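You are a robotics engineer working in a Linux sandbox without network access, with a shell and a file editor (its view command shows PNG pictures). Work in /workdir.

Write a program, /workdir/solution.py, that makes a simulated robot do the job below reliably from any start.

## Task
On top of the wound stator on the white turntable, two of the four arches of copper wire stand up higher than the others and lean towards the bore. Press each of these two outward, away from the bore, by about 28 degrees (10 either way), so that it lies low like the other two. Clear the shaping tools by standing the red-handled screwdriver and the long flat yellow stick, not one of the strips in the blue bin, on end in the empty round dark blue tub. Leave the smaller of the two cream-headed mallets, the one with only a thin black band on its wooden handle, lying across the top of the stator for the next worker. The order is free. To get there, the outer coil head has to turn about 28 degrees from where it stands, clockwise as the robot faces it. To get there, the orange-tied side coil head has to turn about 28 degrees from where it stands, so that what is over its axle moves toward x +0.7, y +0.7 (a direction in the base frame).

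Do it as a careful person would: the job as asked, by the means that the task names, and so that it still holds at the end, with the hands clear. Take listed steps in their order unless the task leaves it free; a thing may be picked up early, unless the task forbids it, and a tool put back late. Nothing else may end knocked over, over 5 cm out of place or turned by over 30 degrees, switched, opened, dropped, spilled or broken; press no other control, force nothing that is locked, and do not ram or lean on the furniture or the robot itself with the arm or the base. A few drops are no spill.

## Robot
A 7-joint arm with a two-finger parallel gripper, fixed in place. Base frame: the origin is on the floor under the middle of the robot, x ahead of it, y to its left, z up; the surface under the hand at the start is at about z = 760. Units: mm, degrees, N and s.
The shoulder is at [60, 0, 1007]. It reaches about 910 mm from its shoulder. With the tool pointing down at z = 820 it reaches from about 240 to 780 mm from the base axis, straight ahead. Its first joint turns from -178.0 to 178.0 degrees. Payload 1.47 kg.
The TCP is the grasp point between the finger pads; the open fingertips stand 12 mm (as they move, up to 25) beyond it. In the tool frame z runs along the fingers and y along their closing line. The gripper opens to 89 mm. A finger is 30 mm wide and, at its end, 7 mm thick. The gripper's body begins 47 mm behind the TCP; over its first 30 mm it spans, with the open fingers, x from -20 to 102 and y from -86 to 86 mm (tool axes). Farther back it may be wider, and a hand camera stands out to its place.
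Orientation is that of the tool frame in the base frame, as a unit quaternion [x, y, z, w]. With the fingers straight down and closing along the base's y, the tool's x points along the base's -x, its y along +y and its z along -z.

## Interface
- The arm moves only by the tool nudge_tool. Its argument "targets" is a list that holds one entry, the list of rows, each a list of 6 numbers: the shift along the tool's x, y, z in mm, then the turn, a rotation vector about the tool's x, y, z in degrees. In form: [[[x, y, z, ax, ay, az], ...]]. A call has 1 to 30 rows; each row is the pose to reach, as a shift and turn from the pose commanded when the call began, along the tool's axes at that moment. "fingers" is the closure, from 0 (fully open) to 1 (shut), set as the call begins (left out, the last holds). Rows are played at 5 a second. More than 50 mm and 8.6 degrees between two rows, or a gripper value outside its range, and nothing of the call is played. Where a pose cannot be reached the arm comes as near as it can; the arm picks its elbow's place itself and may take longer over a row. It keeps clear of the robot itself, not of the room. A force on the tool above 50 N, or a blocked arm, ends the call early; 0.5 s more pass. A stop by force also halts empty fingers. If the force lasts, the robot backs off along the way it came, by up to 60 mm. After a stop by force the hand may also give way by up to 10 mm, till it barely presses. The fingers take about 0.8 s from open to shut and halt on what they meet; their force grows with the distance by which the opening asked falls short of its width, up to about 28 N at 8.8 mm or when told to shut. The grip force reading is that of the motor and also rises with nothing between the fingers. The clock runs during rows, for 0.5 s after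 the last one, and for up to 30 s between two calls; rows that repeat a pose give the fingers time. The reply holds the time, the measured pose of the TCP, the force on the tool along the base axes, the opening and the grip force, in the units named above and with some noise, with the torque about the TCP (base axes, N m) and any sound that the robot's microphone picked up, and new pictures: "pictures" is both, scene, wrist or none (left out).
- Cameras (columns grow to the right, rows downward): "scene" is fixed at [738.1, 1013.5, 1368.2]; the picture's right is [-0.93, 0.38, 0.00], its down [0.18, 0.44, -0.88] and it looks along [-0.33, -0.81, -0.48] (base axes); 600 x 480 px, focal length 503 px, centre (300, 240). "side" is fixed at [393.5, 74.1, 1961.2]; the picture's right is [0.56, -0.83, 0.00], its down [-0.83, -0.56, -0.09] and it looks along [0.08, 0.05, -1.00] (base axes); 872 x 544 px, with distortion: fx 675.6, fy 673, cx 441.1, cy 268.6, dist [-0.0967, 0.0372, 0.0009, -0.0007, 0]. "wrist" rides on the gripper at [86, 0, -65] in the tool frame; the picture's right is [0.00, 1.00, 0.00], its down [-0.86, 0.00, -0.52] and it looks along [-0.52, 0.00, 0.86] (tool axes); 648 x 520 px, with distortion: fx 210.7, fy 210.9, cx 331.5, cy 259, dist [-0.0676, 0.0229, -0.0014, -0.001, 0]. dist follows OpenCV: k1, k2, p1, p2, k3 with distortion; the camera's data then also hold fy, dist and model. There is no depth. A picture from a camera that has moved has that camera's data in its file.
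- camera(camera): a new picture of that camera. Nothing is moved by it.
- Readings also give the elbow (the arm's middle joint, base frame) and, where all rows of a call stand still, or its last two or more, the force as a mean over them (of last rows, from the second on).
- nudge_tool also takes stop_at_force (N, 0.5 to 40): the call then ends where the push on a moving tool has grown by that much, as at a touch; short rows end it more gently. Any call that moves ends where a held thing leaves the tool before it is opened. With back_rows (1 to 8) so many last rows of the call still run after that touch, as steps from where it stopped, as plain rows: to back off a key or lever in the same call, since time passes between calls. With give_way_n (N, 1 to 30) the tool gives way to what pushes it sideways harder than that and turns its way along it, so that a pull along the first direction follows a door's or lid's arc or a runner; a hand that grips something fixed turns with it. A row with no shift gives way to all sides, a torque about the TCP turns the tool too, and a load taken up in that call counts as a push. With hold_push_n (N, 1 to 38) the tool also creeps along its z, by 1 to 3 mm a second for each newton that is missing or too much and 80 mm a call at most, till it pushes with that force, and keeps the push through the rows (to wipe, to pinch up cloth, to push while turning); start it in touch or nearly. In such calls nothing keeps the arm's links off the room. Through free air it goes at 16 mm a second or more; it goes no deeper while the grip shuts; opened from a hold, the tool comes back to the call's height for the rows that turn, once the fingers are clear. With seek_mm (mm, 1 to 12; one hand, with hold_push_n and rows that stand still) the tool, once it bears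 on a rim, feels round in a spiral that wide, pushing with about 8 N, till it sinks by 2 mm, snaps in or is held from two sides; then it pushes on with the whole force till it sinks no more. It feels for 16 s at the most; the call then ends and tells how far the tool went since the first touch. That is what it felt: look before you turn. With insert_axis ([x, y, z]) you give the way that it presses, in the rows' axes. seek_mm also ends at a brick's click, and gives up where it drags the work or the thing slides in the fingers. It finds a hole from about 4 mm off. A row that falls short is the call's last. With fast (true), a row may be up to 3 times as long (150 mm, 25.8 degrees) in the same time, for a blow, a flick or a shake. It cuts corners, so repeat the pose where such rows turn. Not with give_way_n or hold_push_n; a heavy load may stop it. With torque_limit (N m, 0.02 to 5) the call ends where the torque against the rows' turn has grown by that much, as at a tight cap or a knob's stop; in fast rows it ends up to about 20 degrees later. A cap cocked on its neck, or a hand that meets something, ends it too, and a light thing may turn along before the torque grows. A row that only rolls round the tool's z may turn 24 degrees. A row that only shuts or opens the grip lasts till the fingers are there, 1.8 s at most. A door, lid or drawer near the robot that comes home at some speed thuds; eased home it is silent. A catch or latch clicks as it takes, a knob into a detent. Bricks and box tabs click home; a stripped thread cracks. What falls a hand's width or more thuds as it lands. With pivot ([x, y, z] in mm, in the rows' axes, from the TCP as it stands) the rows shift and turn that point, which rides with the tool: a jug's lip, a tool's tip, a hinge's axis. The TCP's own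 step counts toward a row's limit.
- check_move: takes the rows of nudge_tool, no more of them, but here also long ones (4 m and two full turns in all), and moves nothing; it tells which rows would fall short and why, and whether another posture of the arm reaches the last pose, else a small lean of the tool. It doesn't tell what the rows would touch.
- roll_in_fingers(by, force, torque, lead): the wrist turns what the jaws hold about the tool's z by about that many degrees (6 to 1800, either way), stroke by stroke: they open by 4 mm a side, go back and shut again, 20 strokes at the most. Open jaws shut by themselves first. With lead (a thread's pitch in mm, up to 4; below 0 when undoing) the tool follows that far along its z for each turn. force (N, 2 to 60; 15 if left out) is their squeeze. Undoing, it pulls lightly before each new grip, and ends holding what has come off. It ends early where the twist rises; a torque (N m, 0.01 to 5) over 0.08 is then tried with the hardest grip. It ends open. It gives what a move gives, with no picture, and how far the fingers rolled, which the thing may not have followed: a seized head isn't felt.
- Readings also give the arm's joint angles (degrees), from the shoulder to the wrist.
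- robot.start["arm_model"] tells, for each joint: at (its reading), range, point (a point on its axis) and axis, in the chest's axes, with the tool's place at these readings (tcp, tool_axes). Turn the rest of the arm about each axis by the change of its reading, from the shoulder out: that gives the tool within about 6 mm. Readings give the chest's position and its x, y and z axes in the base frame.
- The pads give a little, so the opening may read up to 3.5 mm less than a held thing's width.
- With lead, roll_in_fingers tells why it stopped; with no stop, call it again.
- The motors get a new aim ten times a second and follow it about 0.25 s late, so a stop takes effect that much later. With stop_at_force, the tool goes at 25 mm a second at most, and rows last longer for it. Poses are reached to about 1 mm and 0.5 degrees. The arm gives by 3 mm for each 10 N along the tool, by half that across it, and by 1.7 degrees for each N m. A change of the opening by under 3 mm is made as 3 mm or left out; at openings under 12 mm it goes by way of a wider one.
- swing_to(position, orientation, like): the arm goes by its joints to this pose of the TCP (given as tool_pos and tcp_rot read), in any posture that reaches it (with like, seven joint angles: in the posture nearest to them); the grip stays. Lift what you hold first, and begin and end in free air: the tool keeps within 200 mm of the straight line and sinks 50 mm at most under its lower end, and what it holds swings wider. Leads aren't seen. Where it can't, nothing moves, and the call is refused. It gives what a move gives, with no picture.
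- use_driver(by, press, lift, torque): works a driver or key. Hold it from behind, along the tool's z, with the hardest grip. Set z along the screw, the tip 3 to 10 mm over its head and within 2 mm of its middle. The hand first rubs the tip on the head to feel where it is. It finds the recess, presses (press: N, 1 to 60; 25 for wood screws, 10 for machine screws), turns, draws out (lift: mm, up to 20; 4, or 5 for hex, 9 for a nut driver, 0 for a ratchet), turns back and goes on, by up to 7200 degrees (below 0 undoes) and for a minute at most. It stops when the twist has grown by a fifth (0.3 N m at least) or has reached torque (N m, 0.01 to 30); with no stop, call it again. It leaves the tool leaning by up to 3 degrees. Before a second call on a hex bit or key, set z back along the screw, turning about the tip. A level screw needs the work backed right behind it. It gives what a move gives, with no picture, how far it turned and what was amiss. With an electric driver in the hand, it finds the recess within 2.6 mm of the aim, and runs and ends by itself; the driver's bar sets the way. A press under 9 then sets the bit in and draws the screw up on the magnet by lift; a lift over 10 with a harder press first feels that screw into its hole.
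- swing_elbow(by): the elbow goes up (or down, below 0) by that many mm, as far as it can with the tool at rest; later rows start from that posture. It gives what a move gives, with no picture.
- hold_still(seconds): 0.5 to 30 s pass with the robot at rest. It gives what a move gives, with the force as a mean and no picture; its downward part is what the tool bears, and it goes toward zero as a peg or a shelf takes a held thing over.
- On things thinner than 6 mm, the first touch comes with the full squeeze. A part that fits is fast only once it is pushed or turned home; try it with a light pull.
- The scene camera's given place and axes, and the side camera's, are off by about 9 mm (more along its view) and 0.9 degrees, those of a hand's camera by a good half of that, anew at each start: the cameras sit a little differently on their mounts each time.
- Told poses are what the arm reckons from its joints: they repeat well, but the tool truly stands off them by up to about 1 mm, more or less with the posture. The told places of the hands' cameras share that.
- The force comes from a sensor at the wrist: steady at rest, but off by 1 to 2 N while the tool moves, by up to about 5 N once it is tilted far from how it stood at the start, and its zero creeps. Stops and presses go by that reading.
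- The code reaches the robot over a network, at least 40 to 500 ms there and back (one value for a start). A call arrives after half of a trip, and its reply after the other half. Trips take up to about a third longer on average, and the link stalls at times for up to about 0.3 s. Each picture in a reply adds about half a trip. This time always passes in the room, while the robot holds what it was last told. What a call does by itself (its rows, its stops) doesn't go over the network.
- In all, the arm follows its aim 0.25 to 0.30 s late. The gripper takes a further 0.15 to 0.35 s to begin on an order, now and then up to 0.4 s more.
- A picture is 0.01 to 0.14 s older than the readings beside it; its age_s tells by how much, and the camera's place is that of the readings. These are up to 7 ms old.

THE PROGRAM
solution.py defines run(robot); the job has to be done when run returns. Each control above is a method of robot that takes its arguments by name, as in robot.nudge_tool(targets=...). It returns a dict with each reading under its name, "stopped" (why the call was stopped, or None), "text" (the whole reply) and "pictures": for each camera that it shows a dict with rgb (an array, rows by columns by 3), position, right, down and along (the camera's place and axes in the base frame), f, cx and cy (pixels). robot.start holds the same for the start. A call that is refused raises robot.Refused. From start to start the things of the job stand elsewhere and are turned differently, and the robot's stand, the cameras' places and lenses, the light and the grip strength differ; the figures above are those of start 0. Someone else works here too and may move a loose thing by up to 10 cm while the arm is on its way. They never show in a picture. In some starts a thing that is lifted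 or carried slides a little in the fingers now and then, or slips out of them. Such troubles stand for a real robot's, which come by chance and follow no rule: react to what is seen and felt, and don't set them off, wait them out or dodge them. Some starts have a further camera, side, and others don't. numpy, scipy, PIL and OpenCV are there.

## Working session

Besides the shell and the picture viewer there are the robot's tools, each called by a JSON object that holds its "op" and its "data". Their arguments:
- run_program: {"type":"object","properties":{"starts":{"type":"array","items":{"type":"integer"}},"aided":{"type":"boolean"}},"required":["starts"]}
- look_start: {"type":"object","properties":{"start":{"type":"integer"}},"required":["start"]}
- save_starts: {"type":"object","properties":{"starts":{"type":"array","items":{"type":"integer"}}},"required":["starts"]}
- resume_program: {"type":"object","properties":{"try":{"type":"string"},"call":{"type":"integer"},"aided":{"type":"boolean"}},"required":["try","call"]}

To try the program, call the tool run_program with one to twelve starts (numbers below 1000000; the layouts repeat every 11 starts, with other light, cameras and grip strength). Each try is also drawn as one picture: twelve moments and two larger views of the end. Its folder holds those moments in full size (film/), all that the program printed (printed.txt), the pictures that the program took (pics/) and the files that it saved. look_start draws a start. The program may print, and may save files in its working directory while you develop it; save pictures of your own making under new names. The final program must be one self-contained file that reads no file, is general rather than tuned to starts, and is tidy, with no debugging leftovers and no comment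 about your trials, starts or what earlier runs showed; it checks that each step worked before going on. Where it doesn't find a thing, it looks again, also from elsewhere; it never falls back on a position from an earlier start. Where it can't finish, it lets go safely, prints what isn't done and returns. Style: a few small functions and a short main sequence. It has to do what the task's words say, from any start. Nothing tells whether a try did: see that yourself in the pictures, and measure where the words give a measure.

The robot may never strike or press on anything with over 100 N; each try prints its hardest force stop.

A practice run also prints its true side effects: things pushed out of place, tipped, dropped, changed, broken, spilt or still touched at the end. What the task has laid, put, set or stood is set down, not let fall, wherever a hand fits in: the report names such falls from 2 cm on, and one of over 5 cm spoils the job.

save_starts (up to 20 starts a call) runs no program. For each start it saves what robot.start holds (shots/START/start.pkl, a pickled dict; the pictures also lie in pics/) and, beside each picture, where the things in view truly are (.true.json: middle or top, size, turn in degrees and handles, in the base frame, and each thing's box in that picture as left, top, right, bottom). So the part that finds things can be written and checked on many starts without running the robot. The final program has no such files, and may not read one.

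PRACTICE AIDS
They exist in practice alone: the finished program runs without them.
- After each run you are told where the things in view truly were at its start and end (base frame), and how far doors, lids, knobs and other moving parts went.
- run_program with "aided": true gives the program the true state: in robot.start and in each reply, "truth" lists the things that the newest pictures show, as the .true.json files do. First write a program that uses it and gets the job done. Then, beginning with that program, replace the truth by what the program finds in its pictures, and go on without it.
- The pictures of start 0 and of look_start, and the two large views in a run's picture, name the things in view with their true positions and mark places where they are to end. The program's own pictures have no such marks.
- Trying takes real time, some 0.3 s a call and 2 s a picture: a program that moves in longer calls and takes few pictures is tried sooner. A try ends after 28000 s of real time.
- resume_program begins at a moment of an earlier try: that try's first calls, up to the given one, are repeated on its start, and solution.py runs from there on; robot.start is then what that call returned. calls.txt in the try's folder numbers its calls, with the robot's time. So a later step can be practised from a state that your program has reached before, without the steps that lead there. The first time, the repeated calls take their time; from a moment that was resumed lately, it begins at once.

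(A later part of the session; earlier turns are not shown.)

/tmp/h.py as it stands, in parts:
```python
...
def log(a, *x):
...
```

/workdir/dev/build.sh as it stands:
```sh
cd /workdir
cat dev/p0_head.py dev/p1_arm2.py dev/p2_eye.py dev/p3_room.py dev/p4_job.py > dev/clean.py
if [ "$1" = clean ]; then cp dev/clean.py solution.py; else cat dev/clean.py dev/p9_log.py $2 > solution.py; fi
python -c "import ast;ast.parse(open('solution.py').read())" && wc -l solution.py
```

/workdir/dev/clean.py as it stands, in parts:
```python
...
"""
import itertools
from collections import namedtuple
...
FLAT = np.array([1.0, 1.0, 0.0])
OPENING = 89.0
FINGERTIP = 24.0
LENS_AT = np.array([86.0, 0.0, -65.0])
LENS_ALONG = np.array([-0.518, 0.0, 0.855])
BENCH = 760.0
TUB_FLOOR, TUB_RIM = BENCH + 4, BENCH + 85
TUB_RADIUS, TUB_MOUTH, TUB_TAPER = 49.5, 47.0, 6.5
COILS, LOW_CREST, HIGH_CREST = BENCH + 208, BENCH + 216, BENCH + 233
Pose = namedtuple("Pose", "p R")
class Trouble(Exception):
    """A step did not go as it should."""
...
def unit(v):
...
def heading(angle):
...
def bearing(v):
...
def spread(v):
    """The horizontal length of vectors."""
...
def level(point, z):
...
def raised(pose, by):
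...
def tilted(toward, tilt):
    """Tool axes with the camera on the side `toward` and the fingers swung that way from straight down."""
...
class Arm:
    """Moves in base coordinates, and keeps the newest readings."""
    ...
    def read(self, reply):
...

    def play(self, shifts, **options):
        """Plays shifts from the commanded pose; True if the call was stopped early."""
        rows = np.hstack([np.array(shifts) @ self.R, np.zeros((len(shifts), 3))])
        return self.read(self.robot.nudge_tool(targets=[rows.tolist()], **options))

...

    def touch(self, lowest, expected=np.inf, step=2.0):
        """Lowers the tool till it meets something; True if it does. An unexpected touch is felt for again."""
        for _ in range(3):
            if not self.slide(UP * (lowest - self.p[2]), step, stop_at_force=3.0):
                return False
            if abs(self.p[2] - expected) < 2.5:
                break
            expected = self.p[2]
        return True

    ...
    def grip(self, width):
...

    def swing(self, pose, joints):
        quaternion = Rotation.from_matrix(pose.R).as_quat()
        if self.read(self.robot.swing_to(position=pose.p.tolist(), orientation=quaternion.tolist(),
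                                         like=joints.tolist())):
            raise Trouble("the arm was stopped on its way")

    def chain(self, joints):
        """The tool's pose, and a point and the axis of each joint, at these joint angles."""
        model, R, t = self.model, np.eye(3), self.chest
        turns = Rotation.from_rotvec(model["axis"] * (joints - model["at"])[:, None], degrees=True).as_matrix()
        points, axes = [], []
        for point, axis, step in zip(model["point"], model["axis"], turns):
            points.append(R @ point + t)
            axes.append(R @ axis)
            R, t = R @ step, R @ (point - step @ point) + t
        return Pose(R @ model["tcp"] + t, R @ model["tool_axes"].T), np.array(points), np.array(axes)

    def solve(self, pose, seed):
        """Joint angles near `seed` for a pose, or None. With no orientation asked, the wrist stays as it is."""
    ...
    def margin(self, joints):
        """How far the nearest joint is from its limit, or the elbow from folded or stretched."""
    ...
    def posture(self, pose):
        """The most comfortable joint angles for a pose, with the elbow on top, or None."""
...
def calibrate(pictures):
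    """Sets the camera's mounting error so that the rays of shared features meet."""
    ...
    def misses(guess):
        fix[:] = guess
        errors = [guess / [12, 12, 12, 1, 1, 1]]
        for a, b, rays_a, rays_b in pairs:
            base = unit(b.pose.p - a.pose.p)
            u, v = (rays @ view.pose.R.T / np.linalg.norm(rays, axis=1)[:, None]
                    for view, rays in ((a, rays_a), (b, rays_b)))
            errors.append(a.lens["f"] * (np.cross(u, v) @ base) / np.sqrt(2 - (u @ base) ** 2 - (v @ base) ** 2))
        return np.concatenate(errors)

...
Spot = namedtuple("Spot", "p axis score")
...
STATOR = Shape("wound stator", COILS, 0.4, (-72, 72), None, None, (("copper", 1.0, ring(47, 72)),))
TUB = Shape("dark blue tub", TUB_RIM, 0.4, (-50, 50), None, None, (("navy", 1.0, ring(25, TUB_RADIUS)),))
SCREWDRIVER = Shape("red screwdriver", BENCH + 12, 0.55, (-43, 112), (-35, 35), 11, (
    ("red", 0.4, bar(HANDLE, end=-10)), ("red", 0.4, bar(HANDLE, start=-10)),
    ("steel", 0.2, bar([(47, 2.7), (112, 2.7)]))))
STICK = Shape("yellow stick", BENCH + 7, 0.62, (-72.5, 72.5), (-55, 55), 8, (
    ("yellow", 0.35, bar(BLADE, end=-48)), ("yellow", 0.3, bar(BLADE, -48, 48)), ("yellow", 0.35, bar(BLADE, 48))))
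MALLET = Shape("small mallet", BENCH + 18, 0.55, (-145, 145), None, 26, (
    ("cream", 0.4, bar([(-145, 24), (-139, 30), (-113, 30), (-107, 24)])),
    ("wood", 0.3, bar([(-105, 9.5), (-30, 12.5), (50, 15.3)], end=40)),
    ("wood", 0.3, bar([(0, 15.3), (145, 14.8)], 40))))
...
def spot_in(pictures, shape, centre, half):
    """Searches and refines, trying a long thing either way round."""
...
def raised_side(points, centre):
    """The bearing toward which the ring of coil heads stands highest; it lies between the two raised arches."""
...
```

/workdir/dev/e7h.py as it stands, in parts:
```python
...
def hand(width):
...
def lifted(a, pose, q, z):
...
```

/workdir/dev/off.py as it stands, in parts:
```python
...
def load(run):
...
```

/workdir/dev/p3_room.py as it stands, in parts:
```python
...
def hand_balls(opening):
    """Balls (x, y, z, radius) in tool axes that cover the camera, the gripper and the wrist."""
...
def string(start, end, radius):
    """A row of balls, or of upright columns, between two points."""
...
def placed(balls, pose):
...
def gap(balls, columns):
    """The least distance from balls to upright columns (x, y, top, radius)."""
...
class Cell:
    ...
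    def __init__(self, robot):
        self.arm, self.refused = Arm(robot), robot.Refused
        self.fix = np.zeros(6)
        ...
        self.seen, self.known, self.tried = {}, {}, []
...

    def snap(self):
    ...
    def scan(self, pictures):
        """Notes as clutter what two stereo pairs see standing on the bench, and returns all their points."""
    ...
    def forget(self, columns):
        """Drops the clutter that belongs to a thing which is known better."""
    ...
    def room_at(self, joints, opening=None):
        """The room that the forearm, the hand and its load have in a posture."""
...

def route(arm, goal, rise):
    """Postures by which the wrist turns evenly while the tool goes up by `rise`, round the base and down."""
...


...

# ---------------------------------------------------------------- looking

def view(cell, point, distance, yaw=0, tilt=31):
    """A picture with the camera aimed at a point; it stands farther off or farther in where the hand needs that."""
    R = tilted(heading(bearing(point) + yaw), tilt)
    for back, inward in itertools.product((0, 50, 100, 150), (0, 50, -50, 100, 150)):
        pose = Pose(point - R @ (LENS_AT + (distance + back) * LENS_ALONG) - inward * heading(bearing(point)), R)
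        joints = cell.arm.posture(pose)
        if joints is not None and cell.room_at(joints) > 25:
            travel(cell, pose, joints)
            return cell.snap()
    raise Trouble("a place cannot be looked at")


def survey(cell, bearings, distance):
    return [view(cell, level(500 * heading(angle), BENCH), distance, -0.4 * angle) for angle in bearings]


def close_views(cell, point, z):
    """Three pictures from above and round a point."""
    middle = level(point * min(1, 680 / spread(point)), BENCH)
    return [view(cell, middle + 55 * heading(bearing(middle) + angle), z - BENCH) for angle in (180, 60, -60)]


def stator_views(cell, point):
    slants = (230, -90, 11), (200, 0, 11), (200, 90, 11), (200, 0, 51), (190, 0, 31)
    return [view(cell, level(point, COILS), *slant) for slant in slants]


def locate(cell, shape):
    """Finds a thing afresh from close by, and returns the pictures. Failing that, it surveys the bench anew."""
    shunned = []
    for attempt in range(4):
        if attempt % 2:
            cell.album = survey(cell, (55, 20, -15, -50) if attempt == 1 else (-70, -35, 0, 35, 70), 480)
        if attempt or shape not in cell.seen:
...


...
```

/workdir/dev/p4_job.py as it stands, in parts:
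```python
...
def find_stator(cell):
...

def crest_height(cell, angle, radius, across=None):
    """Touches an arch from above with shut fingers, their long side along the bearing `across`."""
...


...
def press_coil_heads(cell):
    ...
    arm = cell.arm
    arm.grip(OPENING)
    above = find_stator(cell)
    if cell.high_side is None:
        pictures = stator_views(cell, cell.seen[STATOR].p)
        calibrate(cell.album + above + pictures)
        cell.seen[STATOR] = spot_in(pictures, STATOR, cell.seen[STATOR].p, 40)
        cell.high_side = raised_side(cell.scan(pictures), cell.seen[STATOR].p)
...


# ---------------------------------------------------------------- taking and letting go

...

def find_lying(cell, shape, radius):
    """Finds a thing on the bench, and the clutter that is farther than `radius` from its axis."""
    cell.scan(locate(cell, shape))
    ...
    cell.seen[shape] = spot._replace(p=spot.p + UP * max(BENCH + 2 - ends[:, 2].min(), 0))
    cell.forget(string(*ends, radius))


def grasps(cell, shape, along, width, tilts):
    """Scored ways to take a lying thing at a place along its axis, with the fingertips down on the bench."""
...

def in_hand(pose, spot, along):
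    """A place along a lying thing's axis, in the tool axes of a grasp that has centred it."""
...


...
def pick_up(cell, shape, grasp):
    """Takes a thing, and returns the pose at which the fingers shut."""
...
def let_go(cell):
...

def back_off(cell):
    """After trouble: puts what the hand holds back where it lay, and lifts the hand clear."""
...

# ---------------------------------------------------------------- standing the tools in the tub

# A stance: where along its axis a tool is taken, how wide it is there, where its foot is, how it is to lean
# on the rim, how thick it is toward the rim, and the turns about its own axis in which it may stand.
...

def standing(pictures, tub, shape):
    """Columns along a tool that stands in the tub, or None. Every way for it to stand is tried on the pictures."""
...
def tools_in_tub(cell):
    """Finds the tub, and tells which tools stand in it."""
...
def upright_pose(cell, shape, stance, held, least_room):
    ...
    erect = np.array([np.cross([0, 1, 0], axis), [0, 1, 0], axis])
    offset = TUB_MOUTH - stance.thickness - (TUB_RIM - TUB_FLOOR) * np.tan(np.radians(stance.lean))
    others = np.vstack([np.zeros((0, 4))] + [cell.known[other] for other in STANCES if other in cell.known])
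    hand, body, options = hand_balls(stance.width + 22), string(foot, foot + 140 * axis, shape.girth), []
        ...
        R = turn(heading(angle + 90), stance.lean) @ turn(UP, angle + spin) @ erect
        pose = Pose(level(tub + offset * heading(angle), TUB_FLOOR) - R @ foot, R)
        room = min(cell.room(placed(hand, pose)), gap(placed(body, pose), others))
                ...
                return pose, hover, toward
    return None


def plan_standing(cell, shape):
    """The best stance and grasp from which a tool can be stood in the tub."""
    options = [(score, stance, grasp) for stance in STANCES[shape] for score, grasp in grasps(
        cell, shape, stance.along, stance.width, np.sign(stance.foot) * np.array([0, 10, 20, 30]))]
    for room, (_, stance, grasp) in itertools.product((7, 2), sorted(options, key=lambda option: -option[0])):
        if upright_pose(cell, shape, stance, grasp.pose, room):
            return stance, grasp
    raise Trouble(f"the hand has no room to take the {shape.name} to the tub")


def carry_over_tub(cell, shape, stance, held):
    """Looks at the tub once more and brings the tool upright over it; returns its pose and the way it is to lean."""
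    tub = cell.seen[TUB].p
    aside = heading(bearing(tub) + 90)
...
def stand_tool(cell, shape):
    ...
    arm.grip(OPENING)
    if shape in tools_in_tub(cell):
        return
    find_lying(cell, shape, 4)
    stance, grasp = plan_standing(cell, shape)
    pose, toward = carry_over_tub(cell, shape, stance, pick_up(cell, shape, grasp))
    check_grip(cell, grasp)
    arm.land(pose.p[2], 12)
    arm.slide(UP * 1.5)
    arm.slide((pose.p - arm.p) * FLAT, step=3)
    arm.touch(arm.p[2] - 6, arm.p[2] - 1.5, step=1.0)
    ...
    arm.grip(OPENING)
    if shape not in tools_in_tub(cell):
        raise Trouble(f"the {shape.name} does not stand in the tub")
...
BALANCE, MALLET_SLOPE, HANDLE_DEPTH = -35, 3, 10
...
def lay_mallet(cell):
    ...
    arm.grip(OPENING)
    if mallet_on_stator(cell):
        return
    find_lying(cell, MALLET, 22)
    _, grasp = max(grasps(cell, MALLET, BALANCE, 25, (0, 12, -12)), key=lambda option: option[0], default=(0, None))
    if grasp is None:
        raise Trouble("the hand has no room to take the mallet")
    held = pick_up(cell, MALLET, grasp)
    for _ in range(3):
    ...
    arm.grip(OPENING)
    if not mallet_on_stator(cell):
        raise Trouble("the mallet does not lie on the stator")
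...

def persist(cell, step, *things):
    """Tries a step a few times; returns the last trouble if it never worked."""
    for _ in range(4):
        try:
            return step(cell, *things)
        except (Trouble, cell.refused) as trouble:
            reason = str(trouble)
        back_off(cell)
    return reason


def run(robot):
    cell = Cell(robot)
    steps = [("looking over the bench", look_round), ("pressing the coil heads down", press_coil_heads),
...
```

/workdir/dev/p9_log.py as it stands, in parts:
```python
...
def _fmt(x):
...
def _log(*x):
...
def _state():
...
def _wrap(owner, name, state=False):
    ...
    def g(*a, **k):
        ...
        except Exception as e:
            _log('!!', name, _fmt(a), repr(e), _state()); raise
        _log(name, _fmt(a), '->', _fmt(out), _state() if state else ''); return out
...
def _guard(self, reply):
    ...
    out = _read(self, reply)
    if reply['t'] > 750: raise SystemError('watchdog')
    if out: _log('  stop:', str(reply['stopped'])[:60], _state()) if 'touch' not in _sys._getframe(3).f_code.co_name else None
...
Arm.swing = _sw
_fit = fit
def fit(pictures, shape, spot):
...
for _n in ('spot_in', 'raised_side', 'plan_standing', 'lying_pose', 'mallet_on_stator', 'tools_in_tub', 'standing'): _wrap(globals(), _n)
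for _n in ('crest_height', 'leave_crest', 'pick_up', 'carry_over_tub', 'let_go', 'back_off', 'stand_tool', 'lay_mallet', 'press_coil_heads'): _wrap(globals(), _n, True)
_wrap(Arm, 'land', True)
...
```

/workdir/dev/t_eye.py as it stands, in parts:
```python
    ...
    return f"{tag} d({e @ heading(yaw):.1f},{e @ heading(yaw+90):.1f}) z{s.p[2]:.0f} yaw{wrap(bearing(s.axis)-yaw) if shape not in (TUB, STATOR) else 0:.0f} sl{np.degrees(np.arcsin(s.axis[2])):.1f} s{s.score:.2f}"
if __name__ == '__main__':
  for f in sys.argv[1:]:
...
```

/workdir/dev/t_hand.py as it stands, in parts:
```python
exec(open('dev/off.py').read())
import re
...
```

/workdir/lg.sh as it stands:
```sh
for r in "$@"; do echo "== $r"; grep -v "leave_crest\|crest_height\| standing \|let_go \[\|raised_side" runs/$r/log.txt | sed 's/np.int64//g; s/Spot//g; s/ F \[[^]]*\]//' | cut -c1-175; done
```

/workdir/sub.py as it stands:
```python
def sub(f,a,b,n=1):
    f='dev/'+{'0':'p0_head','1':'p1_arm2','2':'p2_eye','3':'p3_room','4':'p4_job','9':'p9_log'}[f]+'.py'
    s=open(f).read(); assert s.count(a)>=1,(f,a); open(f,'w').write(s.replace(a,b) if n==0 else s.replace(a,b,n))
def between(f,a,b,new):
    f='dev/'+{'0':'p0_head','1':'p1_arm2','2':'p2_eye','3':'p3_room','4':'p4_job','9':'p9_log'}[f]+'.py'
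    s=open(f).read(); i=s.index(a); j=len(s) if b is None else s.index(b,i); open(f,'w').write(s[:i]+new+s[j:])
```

```bash
cd /workdir && python - <<'E'
from sub import *
sub('2','np.sqrt(2 - (u @ base)','np.sqrt(2.02 - (u @ base)')
between('1','    def play(','    def touch(','''    def play(self, shifts, turns=0, **options):
        """Plays shifts and turns from the commanded pose; True if the call was stopped early."""
        rows = np.hstack([shifts @ self.R, (turns + np.zeros_like(shifts)) @ self.R])
        return self.read(self.robot.nudge_tool(targets=[rows.tolist()], **options))

    def slide(self, shift, step=15.0, twist=(0, 0, 0), **options):
        """Goes straight, by about `step` a row, and settles; True if stopped on the way."""
        count = int(np.clip(np.ceil(max(np.linalg.norm(shift) / step, np.linalg.norm(twist) / 6)), 1, 29))
        shares = np.minimum(np.arange(1, count + 2) / count, 1)
        return self.play(np.outer(shares, shift), np.outer(shares, twist), **options)

    def glide(self, pose):
        """Goes straight to a pose."""
        if self.slide(pose.p - self.p, 25, Rotation.from_matrix(pose.R @ self.R.T).as_rotvec(degrees=True)):
            raise Trouble("the arm was stopped on its way")
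        if np.linalg.norm(pose.p - self.p) > 15:
            raise Trouble("the arm falls short of a place")

''')
between('1','    def swing(','    def chain(','''    def swing(self, pose, joints):
        """Goes to a pose by the joints; where that is refused, the arm finds its own posture on a straight line."""
        try:
            reply = self.robot.swing_to(position=pose.p.tolist(), like=joints.tolist(),
                                        orientation=Rotation.from_matrix(pose.R).as_quat().tolist())
        except self.robot.Refused:
            return self.glide(pose)
        if self.read(reply):
            raise Trouble("the arm was stopped on its way")

''')
sub('3','self.arm, self.refused = Arm(robot), robot.Refused','self.arm = Arm(robot)')
between('3','def route(','# ---------------------------------------------------------------- looking','''def lifted(arm, joints, height):
    """The posture that has the tool straight above its place, as near to a height as it can come."""
    pose = arm.chain(joints)[0]
    tries = (arm.solve(raised(pose, rise), joints) for rise in np.arange(height - pose.p[2], 20, -50))
    return next((higher for higher in tries if arm.margin(higher) > 8 and np.abs(higher - joints).max() < 70), joints)


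def route(arm, first, last, height):
    """Postures by which the wrist turns evenly while the tool goes round the base, no lower than a height."""
    ends = np.array([arm.chain(joints)[0].p for joints in (first, last)])
    count = int(np.ceil(np.abs((last - first) / [60, 45, 60, 45, 45, 45, 120]).max()))
    stops = [first]
    for share in np.linspace(0, 1, count + 1)[1:-1]:
        reach, angle, z = (np.interp(share, (0, 1), pair) for pair in (spread(ends), bearing(ends), ends[:, 2]))
        seed = first + share * (last - first)
        tries = (arm.solve(Pose(level((reach + extra) * heading(angle), max(z, height)), None), seed)
                 for extra in (0, -50, 50, -100, 100, -150))
        stops.append(next((joints for joints in tries if arm.margin(joints) > 3), seed))
    return stops + [last]


def travel(cell, pose, goal=None):
    """Goes to a pose: straight up as far as needed to keep clear, across, and straight down."""
    arm, options = cell.arm, []
    goal = arm.posture(pose) if goal is None else goal
    if goal is None:
        raise Trouble("a place is out of reach")
    for height in BENCH + np.arange(0, 541, 60):
        stops = route(arm, lifted(arm, arm.joints, height), lifted(arm, goal, height), height)
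        passed = [joints for a, b in zip(stops, stops[1:]) for joints in np.linspace(a, b, 10)]
        options.append((min(map(cell.room_at, passed)), stops))
        if options[-1][0] > 20:
            break
    room, stops = max(options, key=lambda option: option[0])
    if room < 0:
        raise Trouble("there is no clear way")
    if stops[0] is not arm.joints:
        arm.slide(arm.chain(stops[0])[0].p - arm.chain(arm.joints)[0].p, 25)
    for joints in stops[1:]:
        arm.swing(pose if joints is goal else arm.chain(joints)[0], joints)
    if stops[-1] is not goal:
        arm.glide(pose)


''')
between('3','def view(','def survey(','''def view(cell, point, distance, yaw=0, tilt=31):
    """A picture with the camera aimed at a point; it stands farther off, or at a slant, where the arm needs that."""
    for slant, back in itertools.product((0, -10, 10, -20, 20, -30, 30), (0, 50, 100)):
        R = turn(heading(bearing(point) - 90), slant) @ tilted(heading(bearing(point) + yaw), tilt)
        pose = Pose(point - R @ (LENS_AT + (distance + back) * LENS_ALONG), R)
        joints = cell.arm.posture(pose)
        if cell.arm.margin(joints) > 12 and cell.room_at(joints) > 25:
            travel(cell, pose, joints)
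            return cell.snap()
    raise Trouble("a place cannot be looked at")


''')
between('3','def close_views(','def stator_views','''def close_views(cell, point, z):
    """Three pictures from above and round a point."""
    middle = level(point * min(1, 680 / spread(point)), BENCH)
    tilt = np.interp(spread(point), (330, 540), (8, 31))
    return [view(cell, middle + 55 * heading(bearing(middle) + angle), z - BENCH, 0, tilt) for angle in (180, 60, -60)]


''')
between('4','def crest_height(','# ---------------------------------------------------------------- taking','''def touch_arch(cell, angle, radius, across):
    """Lowers the shut fingers onto an arch, their long side along the bearing `across`."""
    point = level(cell.seen[STATOR].p + radius * heading(angle), HIGH_CREST + FINGERTIP + 14)
    travel(cell, Pose(point, tilted(heading(across) * (np.sign(heading(across) @ point) or 1), 0)))
    cell.arm.touch(LOW_CREST + FINGERTIP - 14)


def leave_arch(arm, angle):
    arm.slide(UP * 15 - 6 * heading(angle))
    arm.slide(UP * (HIGH_CREST + FINGERTIP + 25 - arm.p[2]))


def arch_height(cell, angle, across):
    """The height of an arch where it lies when it is low."""
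    touch_arch(cell, angle, 58, across)
    height = cell.arm.p[2] - FINGERTIP
    leave_arch(cell.arm, angle)
    if height < LOW_CREST - 12:
        raise Trouble("no coil head is felt")
    return height


def press_arch(cell, angle, radius, height):
    """Presses an arch down and outward, along the arc that it turns on, to a height."""
    touch_arch(cell, angle, radius, angle)
    for _ in range(12):
        if cell.arm.p[2] < height + FINGERTIP or cell.arm.slide(3 * (0.7 * heading(angle) - UP)):
            break
    leave_arch(cell.arm, angle)


def press_coil_heads(cell):
    """Presses the outer arch, and then the side arch that it overlaps, to the height of the low ones."""
    cell.arm.grip(OPENING)
    above = find_stator(cell)
    if cell.high_side is None:
        pictures = stator_views(cell, cell.seen[STATOR].p)
        calibrate(cell.album + above + pictures)
        cell.seen[STATOR] = spot_in(pictures, STATOR, cell.seen[STATOR].p, 40)
        cell.high_side = raised_side(cell.scan(pictures), cell.seen[STATOR].p)
        cell.album += above
    outer, side = cell.high_side - 51, cell.high_side + 39
    cell.arm.grip(0)
    low = arch_height(cell, outer + 180, outer)
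    arches = [(outer, 50, low), (side, 44, low - 1.5)]
    for _ in range(2):
        for arch in arches:
            press_arch(cell, *arch)
        arches = [(angle, 50, height - 1) for angle, _, height in arches if arch_height(cell, angle, side) > low + 5]
    if arches:
        raise Trouble("a coil head still stands high")


''')
sub('4','''def in_hand(''','''def best_grasp(cell, shape, along, width, tilts):
    options = list(grasps(cell, shape, along, width, tilts))
    if not options:
        raise Trouble(f"the hand has no room to take the {shape.name}")
    return max(options, key=lambda option: option[0])[1]


def in_hand(''')
between('4','def back_off(','# ---------------------------------------------------------------- standing','''def put_down(cell, pose):
    """Sets what the hand holds down at a pose, or below the hand if that cannot be reached, and lifts the hand."""
    arm = cell.arm
    if pose is not None and arm.width > 3:
        with contextlib.suppress(Trouble):
            arm.slide(UP * np.clip(1000 - arm.p[2], 0, 110))
            travel(cell, raised(pose, 40))
        for _ in range(4):
            if arm.touch(max(arm.p[2] - 100, BENCH + 10), step=4.0):
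                break
    let_go(cell)
    arm.slide(UP * np.clip(1050 - arm.p[2], 0, 110))


''')
sub('0','import itertools','import contextlib\nimport itertools')
between('4','# A stance','def standing(','''# A stance: where along its axis a tool is taken, how wide it is there, where its foot is, how far from the tub's
# middle the foot is set, how the tool leans toward the rim, and the turns about its own axis in which it may stand.
Stance = namedtuple("Stance", "along width foot offset lean spins")
STANCES = {
    SCREWDRIVER: [Stance(68, 6, -43, 24, 0, range(0, 360, 30))],
    STICK: [Stance(-40, 18.5, 72.5, 37.5, 6, (0, 180)), Stance(38, 17, -72.5, 37, 6, (0, 180))],
}


''')
sub('4','''    offset = TUB_MOUTH - stance.thickness - (TUB_RIM - TUB_FLOOR) * np.tan(np.radians(stance.lean))
''','')
sub('4','tub + offset * heading','tub + stance.offset * heading')
sub('4','can be stood in the tub."""','can be stood in the tub, or None."""')
sub('4','''    raise Trouble(f"the hand has no room to take the {shape.name} to the tub")
''','''    return None


def turn_round(cell, shape):
    """Lays a tool down again, turned about its middle so that the hand has room to take it by its end."""
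    spot, grasp = cell.seen[shape], best_grasp(cell, shape, 0, 2 * shape.girth + 2, (0,))
    for R in sorted((turn(UP, angle) for angle in range(45, 360, 45)), key=lambda R: -(spot.p * FLAT) @ R @ spot.axis):
        cell.seen[shape] = spot._replace(axis=R @ spot.axis)
        joints = cell.arm.posture(Pose(grasp.pose.p, R @ grasp.pose.R))
        free = cell.room(string(*(spot.p + UP * 12 + np.outer(shape.ends, R @ spot.axis)), shape.girth)) > 0
        fits = free and joints is not None and cell.room_at(joints, grasp.width + 22) > 0 and plan_standing(cell, shape)
        cell.seen[shape] = spot
        if fits:
            held = pick_up(cell, shape, grasp)
            return put_down(cell, Pose(held.p, R @ held.R))
''')
sub('4','''    arm.grip(OPENING)
    if shape in tools_in_tub(cell):
        return
    find_lying(cell, shape, 4)
    stance, grasp = plan_standing(cell, shape)
''','''    if shape in tools_in_tub(cell):
        return
    find_lying(cell, shape, 4)
    plan = plan_standing(cell, shape)
    if plan is None:
        turn_round(cell, shape)
        raise Trouble(f"the hand has no room to take the {shape.name} to the tub")
    stance, grasp = plan
''')
sub('4','''    arm.grip(OPENING)
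    if shape not in''','''    if shape not in''')
sub('4','''    arm.grip(OPENING)
    if mallet_on''','''    if mallet_on''')
sub('4','''    arm.grip(OPENING)
    if not mallet_on''','''    if not mallet_on''')
sub('4','''    cell.arm.grip(OPENING)
    above''','''    above''')
sub('3','''    shunned = []
''','''    shunned = []
    if not len(cell.load) and cell.arm.width < OPENING - 5:
        cell.arm.grip(OPENING)
''')
between('4','    _, grasp = max(grasps(cell, MALLET','    held = pick_up(cell, MALLET','''    grasp = best_grasp(cell, MALLET, BALANCE, 25, (0, 12, -12))
''')
between('4','def persist(','def run(','''def persist(cell, step, *things):
    """Tries a step a few times, putting back what the hand holds in between; returns why it never worked."""
    for _ in range(5):
        try:
            return step(cell, *things)
        except Exception as trouble:
            reason = str(trouble) or "an unknown fault"
        with contextlib.suppress(cell.arm.robot.Refused):
            put_down(cell, cell.taken_from)
    return reason


''')
sub('9',"SystemError('watchdog')","KeyboardInterrupt('watchdog')")
sub('9',"('crest_height', 'leave_crest', 'pick_up', 'carry_over_tub', 'let_go', 'back_off',","('arch_height', 'press_arch', 'pick_up', 'carry_over_tub', 'let_go', 'put_down', 'turn_round',")
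sub('9',"_log('!!', name, _fmt(a), repr(e), _state()); raise","_log('!!', name, _fmt(a), repr(e), _state(), '' if isinstance(e, Trouble) else __import__('traceback').format_exc()); raise")
sub('9',"_fit = fit","""_glide = Arm.glide
def _gl(self, pose):
    _glide(self, pose)
    if _sys._getframe(1).f_code.co_name == 'swing': _log('  refused swing, glided', _fmt(pose), _fmt(self.joints))
Arm.glide = _gl
_fit = fit""")
E
sed -i 's/leave_crest\\|crest_height/arch_height\\|press_arch/' lg.sh
sh dev/build.sh
cat > dev/t_plan.py <<'E'
# kinematic dry run of the planning with true places and recorded clutter
exec(open('dev/off.py').read())
import os,time,json
RUN={0:'013_start0',2:'013_start2',4:'013_start4',3:'014_start3',6:'014_start6',7:'014_start7',9:'014_start9',10:'014_start10',1:'013_start2',5:'013_start2',8:'014_start8'}
LAY={0:((518,98),(462,310),(394,444,2),(536,488,95),(571,-104,-154)),1:((468,148),(453,377),(311,441,-123),(486,538,95),(521,-54,-154)),2:((468,148),(430,360),(304,431,66),(486,537,95),(521,-54,-154)),
3:((506,-226),(629,-49),(576,37,-119),(794,37,50),(401,-407,161)),4:((435,-368),(555,-214),(482,-84,-134),(724,-105,50),(330,-548,161)),5:((468,148),(423,348),(326,371,-96),(486,537,95),(521,-54,-154)),
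6:((365,-438),(487,-219),(468,-112,48),(653,-175,50),(259,-619,161)),7:((418,98),(362,326),(245,263,-69),(436,487,95),(471,-104,-154)),8:((435,-226),(535,-35),(570,103,-46),(724,37,50),(330,-407,161)),
9:((506,-297),(629,-120),(548,-17,-148),(794,-34,50),(401,-478,161)),10:((518,148),(455,331),(338,334,-113),(536,537,95),(571,-54,-154))}
def spots(l):
    st,tub,sd,sk,ml=l; ax=lambda y,s: unit(heading(float(y))+UP*np.radians(s))
    return {STATOR:Spot(level(st,COILS)+[2,0,0],heading(0),1),TUB:Spot(level(tub,TUB_RIM),heading(0),1),SCREWDRIVER:Spot(level(sd,772.)-34*heading(float(sd[2])),ax(sd[2],-4),1),STICK:Spot(level(sk,769.),ax(sk[2],5),1),MALLET:Spot(level(ml,779.),ax(ml[2],-4),1)}
def clutter(k):
    f=f'v/clut{k}.npy'
    if not os.path.exists(f):
        cell,L,P=load('runs/'+RUN[k]); log=open(f'runs/{RUN[k]}/log.txt').read()
        import re
        for m in sorted(set(re.findall(r'spot_in \[\[#(\d+) #\d+ #\d+\] (?:tub|screwdriver|stick|mallet)',log)),key=int): cell.scan(L[int(m):int(m)+3])
        S=spots(LAY[int(RUN[k].split('start')[1])])
        cell.forget(np.array([[*S[STATOR].p,150],[*S[TUB].p,60]]))
        for s in (SCREWDRIVER,STICK,MALLET): cell.forget(string(*(S[s].p+np.outer(s.ends,S[s].axis)),22 if s is MALLET else 4))
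        np.save(f,cell.clutter)
    return np.load(f)
def dry(k,seed=0,verbose=False):
    cell,L,P=load('runs/'+RUN[k]); arm=cell.arm; cell.clutter=clutter(k); S=spots(LAY[k]); rng=np.random.default_rng(seed); notes=[]; st=dict(j2=0,z=0,n=0,room=99)
    if seed:
        for _ in range(200):
            T=dict(S)
            for s in (TUB,SCREWDRIVER): T[s]=S[s]._replace(p=S[s].p+rng.uniform(-45,45,3)*FLAT,axis=turn(UP,rng.uniform(-180,180)*(s is not TUB))@S[s].axis)
            body=string(*(T[SCREWDRIVER].p+np.outer(SCREWDRIVER.ends,T[SCREWDRIVER].axis)),11)
            if spread(T[TUB].p-S[STATOR].p)>175 and gap(body,np.vstack([[*T[TUB].p,65],[*S[STATOR].p,120],cell.clutter,string(*(S[STICK].p+np.outer(STICK.ends,S[STICK].axis)),10)]))>5 and gap(np.array([[*level(T[TUB].p,790),60]]),cell.clutter)>0: break
        S=T
    def setj(j,pose=None):
        arm.joints=np.array(j); pose=pose or arm.chain(j)[0]; arm.p,arm.R=pose; st['j2']=min(st['j2'],j[1]); st['z']=max(st['z'],arm.p[2]); st['n']+=1
    def slide(shift,step=0,twist=(0,0,0),**o):
        pose=Pose(arm.p+shift,turn(np.array(twist),1)@arm.R); j=arm.solve(pose,arm.joints)
        if arm.margin(j)<0: notes.append(f'slide short {pose.p.round()} {None if j is None else j.round()}'); j=arm.joints if j is None else j
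        setj(j,pose); return False
    arm.slide=slide; arm.swing=lambda pose,j: setj(j,pose); arm.grip=lambda w: setattr(arm,'width',w); cell.snap=lambda: None
    def land(z,s): slide(UP*(z-arm.p[2])); st['room']=min(st['room'],cell.room(placed(hand_balls(arm.width),arm)))
    arm.land=land; arm.touch=lambda low,*a,**k: (slide(UP*(max(low+14,arm.p[2]-45)-arm.p[2])) if low>900 else None) or True
    cell.scan=lambda p: None; intub=[]; on=[]
    def locate_(cell,shape):
        if not len(cell.load): arm.width=89
        cell.seen[shape]=S[shape]; return close_views(cell,S[shape].p,1260 if shape is STATOR else 1160)
    def standing_(p,tub,shape): return dict(intub).get(shape)
    def let_go_(cell):
        if len(cell.load):
            b=placed(cell.load,arm); shape=cur[0]
            if spread(b[0]-S[TUB].p)<60 and spread(b[-1]-S[TUB].p)<60: intub.append((shape,b)); notes.append(f'{shape.name[:3]} g{np.degrees(np.arccos(-arm.R[2,2])):.0f} cam{arm.R[2,0]:.0f} r{cell.room(placed(hand_balls(30),arm)):.0f}')
            elif shape is MALLET and b[0,2]>900: on.append(1)
            else: S[shape]=S[shape]._replace(axis=unit(b[-1,:3]-b[0,:3])); notes.append('put down')
        cell.load,cell.taken_from=np.zeros((0,4)),None
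    def check_(cell,g): arm.width=g.width
    globals().update(locate=locate_,standing=standing_,let_go=let_go_,check_grip=check_,still_there=lambda *a:True,calibrate=lambda p:None,mallet_on_stator=lambda c:(find_stator(c),bool(on))[1],spot_in=lambda p,s,*a:S[s],raised_side=lambda *a:6 if LAY[k][0][1]>0 else -39)
    cur=[None]; t0=time.time()
    for step,*a in [(look_round,),(press_coil_heads,),(stand_tool,SCREWDRIVER),(stand_tool,STICK),(lay_mallet,)]:
        cur[0]=a[0] if a else MALLET
        for n in range(3):
            try: step(cell,*a); break
            except Trouble as e:
                if verbose: import traceback; traceback.print_exc()
                notes.append(f'!{e}'); put_down(cell,cell.taken_from)
        else: notes.append('FAILED')
    return f"{k}/{seed} j2 {st['j2']:.0f} z {st['z']:.0f} moves {st['n']} room {st['room']:.0f} cpu {time.time()-t0:.0f} {notes}"
if __name__=='__main__':
    from multiprocessing import Pool
    jobs=[(k,int(s)) for s in sys.argv[1].split(',') for k in (range(11) if len(sys.argv)<3 else map(int,sys.argv[2].split(',')))]
    for k in set(j[0] for j in jobs): clutter(k)
    with Pool(os.cpu_count()) as p:
        for r in p.starmap(dry,[(*j,len(sys.argv)>3) for j in jobs],1): print(r[:330])
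E
nproc; time OMP_NUM_THREADS=1 timeout 550 python dev/t_plan.py 0
```

```text
1040 solution.py
2multiprocessing.pool.RemoteTraceback: 
"""
Traceback (most recent call last):
  File "/workdir/dev/t_plan.py", line 59, in dry
    try: step(cell,*a); break
         ~~~~^^^^^^^^^
  File "<string>", line 877, in stand_tool
  File "/workdir/dev/t_plan.py", line 49, in let_go_
    if spread(b[0]-S[TUB].p)<60 and spread(b[-1]-S[TUB].p)<60: intub.append((shape,b)); notes.append(f'{shape.name[:3]} g{np.degrees(np.arccos(-arm.R[2,2])):.0f} cam{arm.R[2,0]:.0f} r{cell.room(placed(hand_balls(30),arm)):.0f}')
              ~~~~^~~~~~~~~
ValueError: operands could not be broadcast together with shapes (4,) (3,) 
"""

The above exception was the direct cause of the following exception:

Traceback (most recent call last):
  File "/workdir/dev/t_plan.py", line 70, in <module>
    for r in p.starmap(dry,[(*j,len(sys.argv)>3) for j in jobs],1): print(r[:330])
             ~~~~~~~~~^^^^^^^^^^^^^^^^^^^^^^^^^^^^^^^^^^^^^^^^^^^^
ValueError: operands could not be broadcast together with shapes (4,) (3,) 

real	2m51.264s
user	3m9.257s
sys	0m9.866s
```

```bash
cd /workdir && sed -i 's/spread(b\[0\]-S\[TUB\].p)<60 and spread(b\[-1\]-S\[TUB\].p)<60/spread(b[0,:3]-S[TUB].p)<60 and spread(b[-1,:3]-S[TUB].p)<60/' dev/t_plan.py; time OMP_NUM_THREADS=1 timeout 550 python dev/t_plan.py 0 2>&1 | tail -12
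```

```text
0/0 j2 -40 z 1220 moves 109 room -7 cpu 8 ['red g74 cam1 r26', 'yel g101 cam1 r27']
1/0 j2 -49 z 1220 moves 110 room -7 cpu 7 ['red g84 cam-1 r18', 'yel g101 cam1 r27']
2/0 j2 -49 z 1220 moves 107 room -7 cpu 5 ['red g94 cam1 r16', 'yel g101 cam1 r27']
3/0 j2 -46 z 1220 moves 108 room -7 cpu 4 ['!the hand has no room to take the red screwdriver', '!the hand has no room to take the red screwdriver', '!the hand has no room to take the red screwdriver', 'FAILED', 'yel g101 cam1 r27']
4/0 j2 -42 z 1220 moves 115 room -5 cpu 8 ['red g94 cam1 r16', 'yel g101 cam1 r27']
5/0 j2 -49 z 1220 moves 108 room -7 cpu 5 ['red g64 cam1 r26', 'yel g101 cam1 r27']
6/0 j2 -43 z 1220 moves 110 room -7 cpu 7 ['red g94 cam1 r16', 'yel g101 cam1 r27']
7/0 j2 -43 z 1220 moves 107 room -7 cpu 8 ['red g94 cam1 r16', 'yel g101 cam1 r27']
8/0 j2 -48 z 1220 moves 110 room -7 cpu 5 ['red g94 cam1 r16', 'yel g91 cam1 r32']
9/0 j2 -35 z 1223 moves 115 room -7 cpu 7 ['red g94 cam1 r16', 'yel g81 cam-1 r27']
10/0 j2 -40 z 1220 moves 111 room -7 cpu 7 ['red g84 cam1 r20', 'yel g101 cam1 r27']
real	0m37.667s
user	1m11.441s
sys	0m0.561s
```

```bash
cd /workdir && cat > dev/t_m.py <<'E'
exec(open('dev/t_plan.py').read().split("if __name__")[0])
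for k in (3,6,2):
    c=clutter(k); s=spots(LAY[k])[SCREWDRIVER]
    d=c[:,:3]-s.p; lat=np.cross(UP,unit(s.axis*FLAT)); x,y=d@unit(s.axis*FLAT),d@lat
    m=(x>-80)&(x<130)&(abs(y)<60); print(k,np.c_[x,y,c[:,2]][m].round().astype(int).tolist())
E
python dev/t_m.py
```

```text
3 [[-4, 20, 796], [-7, 27, 796], [-14, 23, 796], [-21, 20, 788]]
6 []
2 [[91, -58, 788]]
```

```bash
cd /workdir && python - <<'E'
from sub import *
sub('4','def find_lying(cell, shape, radius):\n    """Finds a thing on the bench, and the clutter that is farther than `radius` from its axis."""','def find_lying(cell, shape):\n    """Finds a thing on the bench, and the clutter round it."""')
sub('4','string(*ends, radius)','string(*ends, shape.girth + 3)')
sub('4','find_lying(cell, shape, 4)','find_lying(cell, shape)')
sub('4','find_lying(cell, MALLET, 22)','find_lying(cell, MALLET)')
E
sh dev/build.sh; time OMP_NUM_THREADS=1 timeout 570 python dev/t_plan.py 0 3 2>&1 | tail;  OMP_NUM_THREADS=1 timeout 500 python dev/t_plan.py 1,2,3,4,5 > v/plan.txt 2>&1; grep -c . v/plan.txt; grep '!\|short' v/plan.txt | sed 's/the hand has no room to take the/NOROOM/g; s/ moves [0-9]* room [-0-9]*//'
```

```text
1040 solution.py
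3/0 j2 -46 z 1220 moves 132 room -7 cpu 7 ['put down', '!the hand has no room to take the red screwdriver to the tub', 'red g94 cam1 r16', 'yel g101 cam1 r27']
55
4/2 j2 -43 z 1220 cpu 8 ['put down', '!NOROOM red screwdriver to the tub', 'red g94 cam1 r16', 'yel g101 cam1 r27']
1/4 j2 -49 z 1220 cpu 10 ['red g94 cam1 r16', 'put down', '!NOROOM yellow stick to the tub', 'slide short [ 486.  538. 1047.] None', 'yel g101 cam1 r27']
real	0m7.464s
user	0m7.340s
sys	0m0.129s
```

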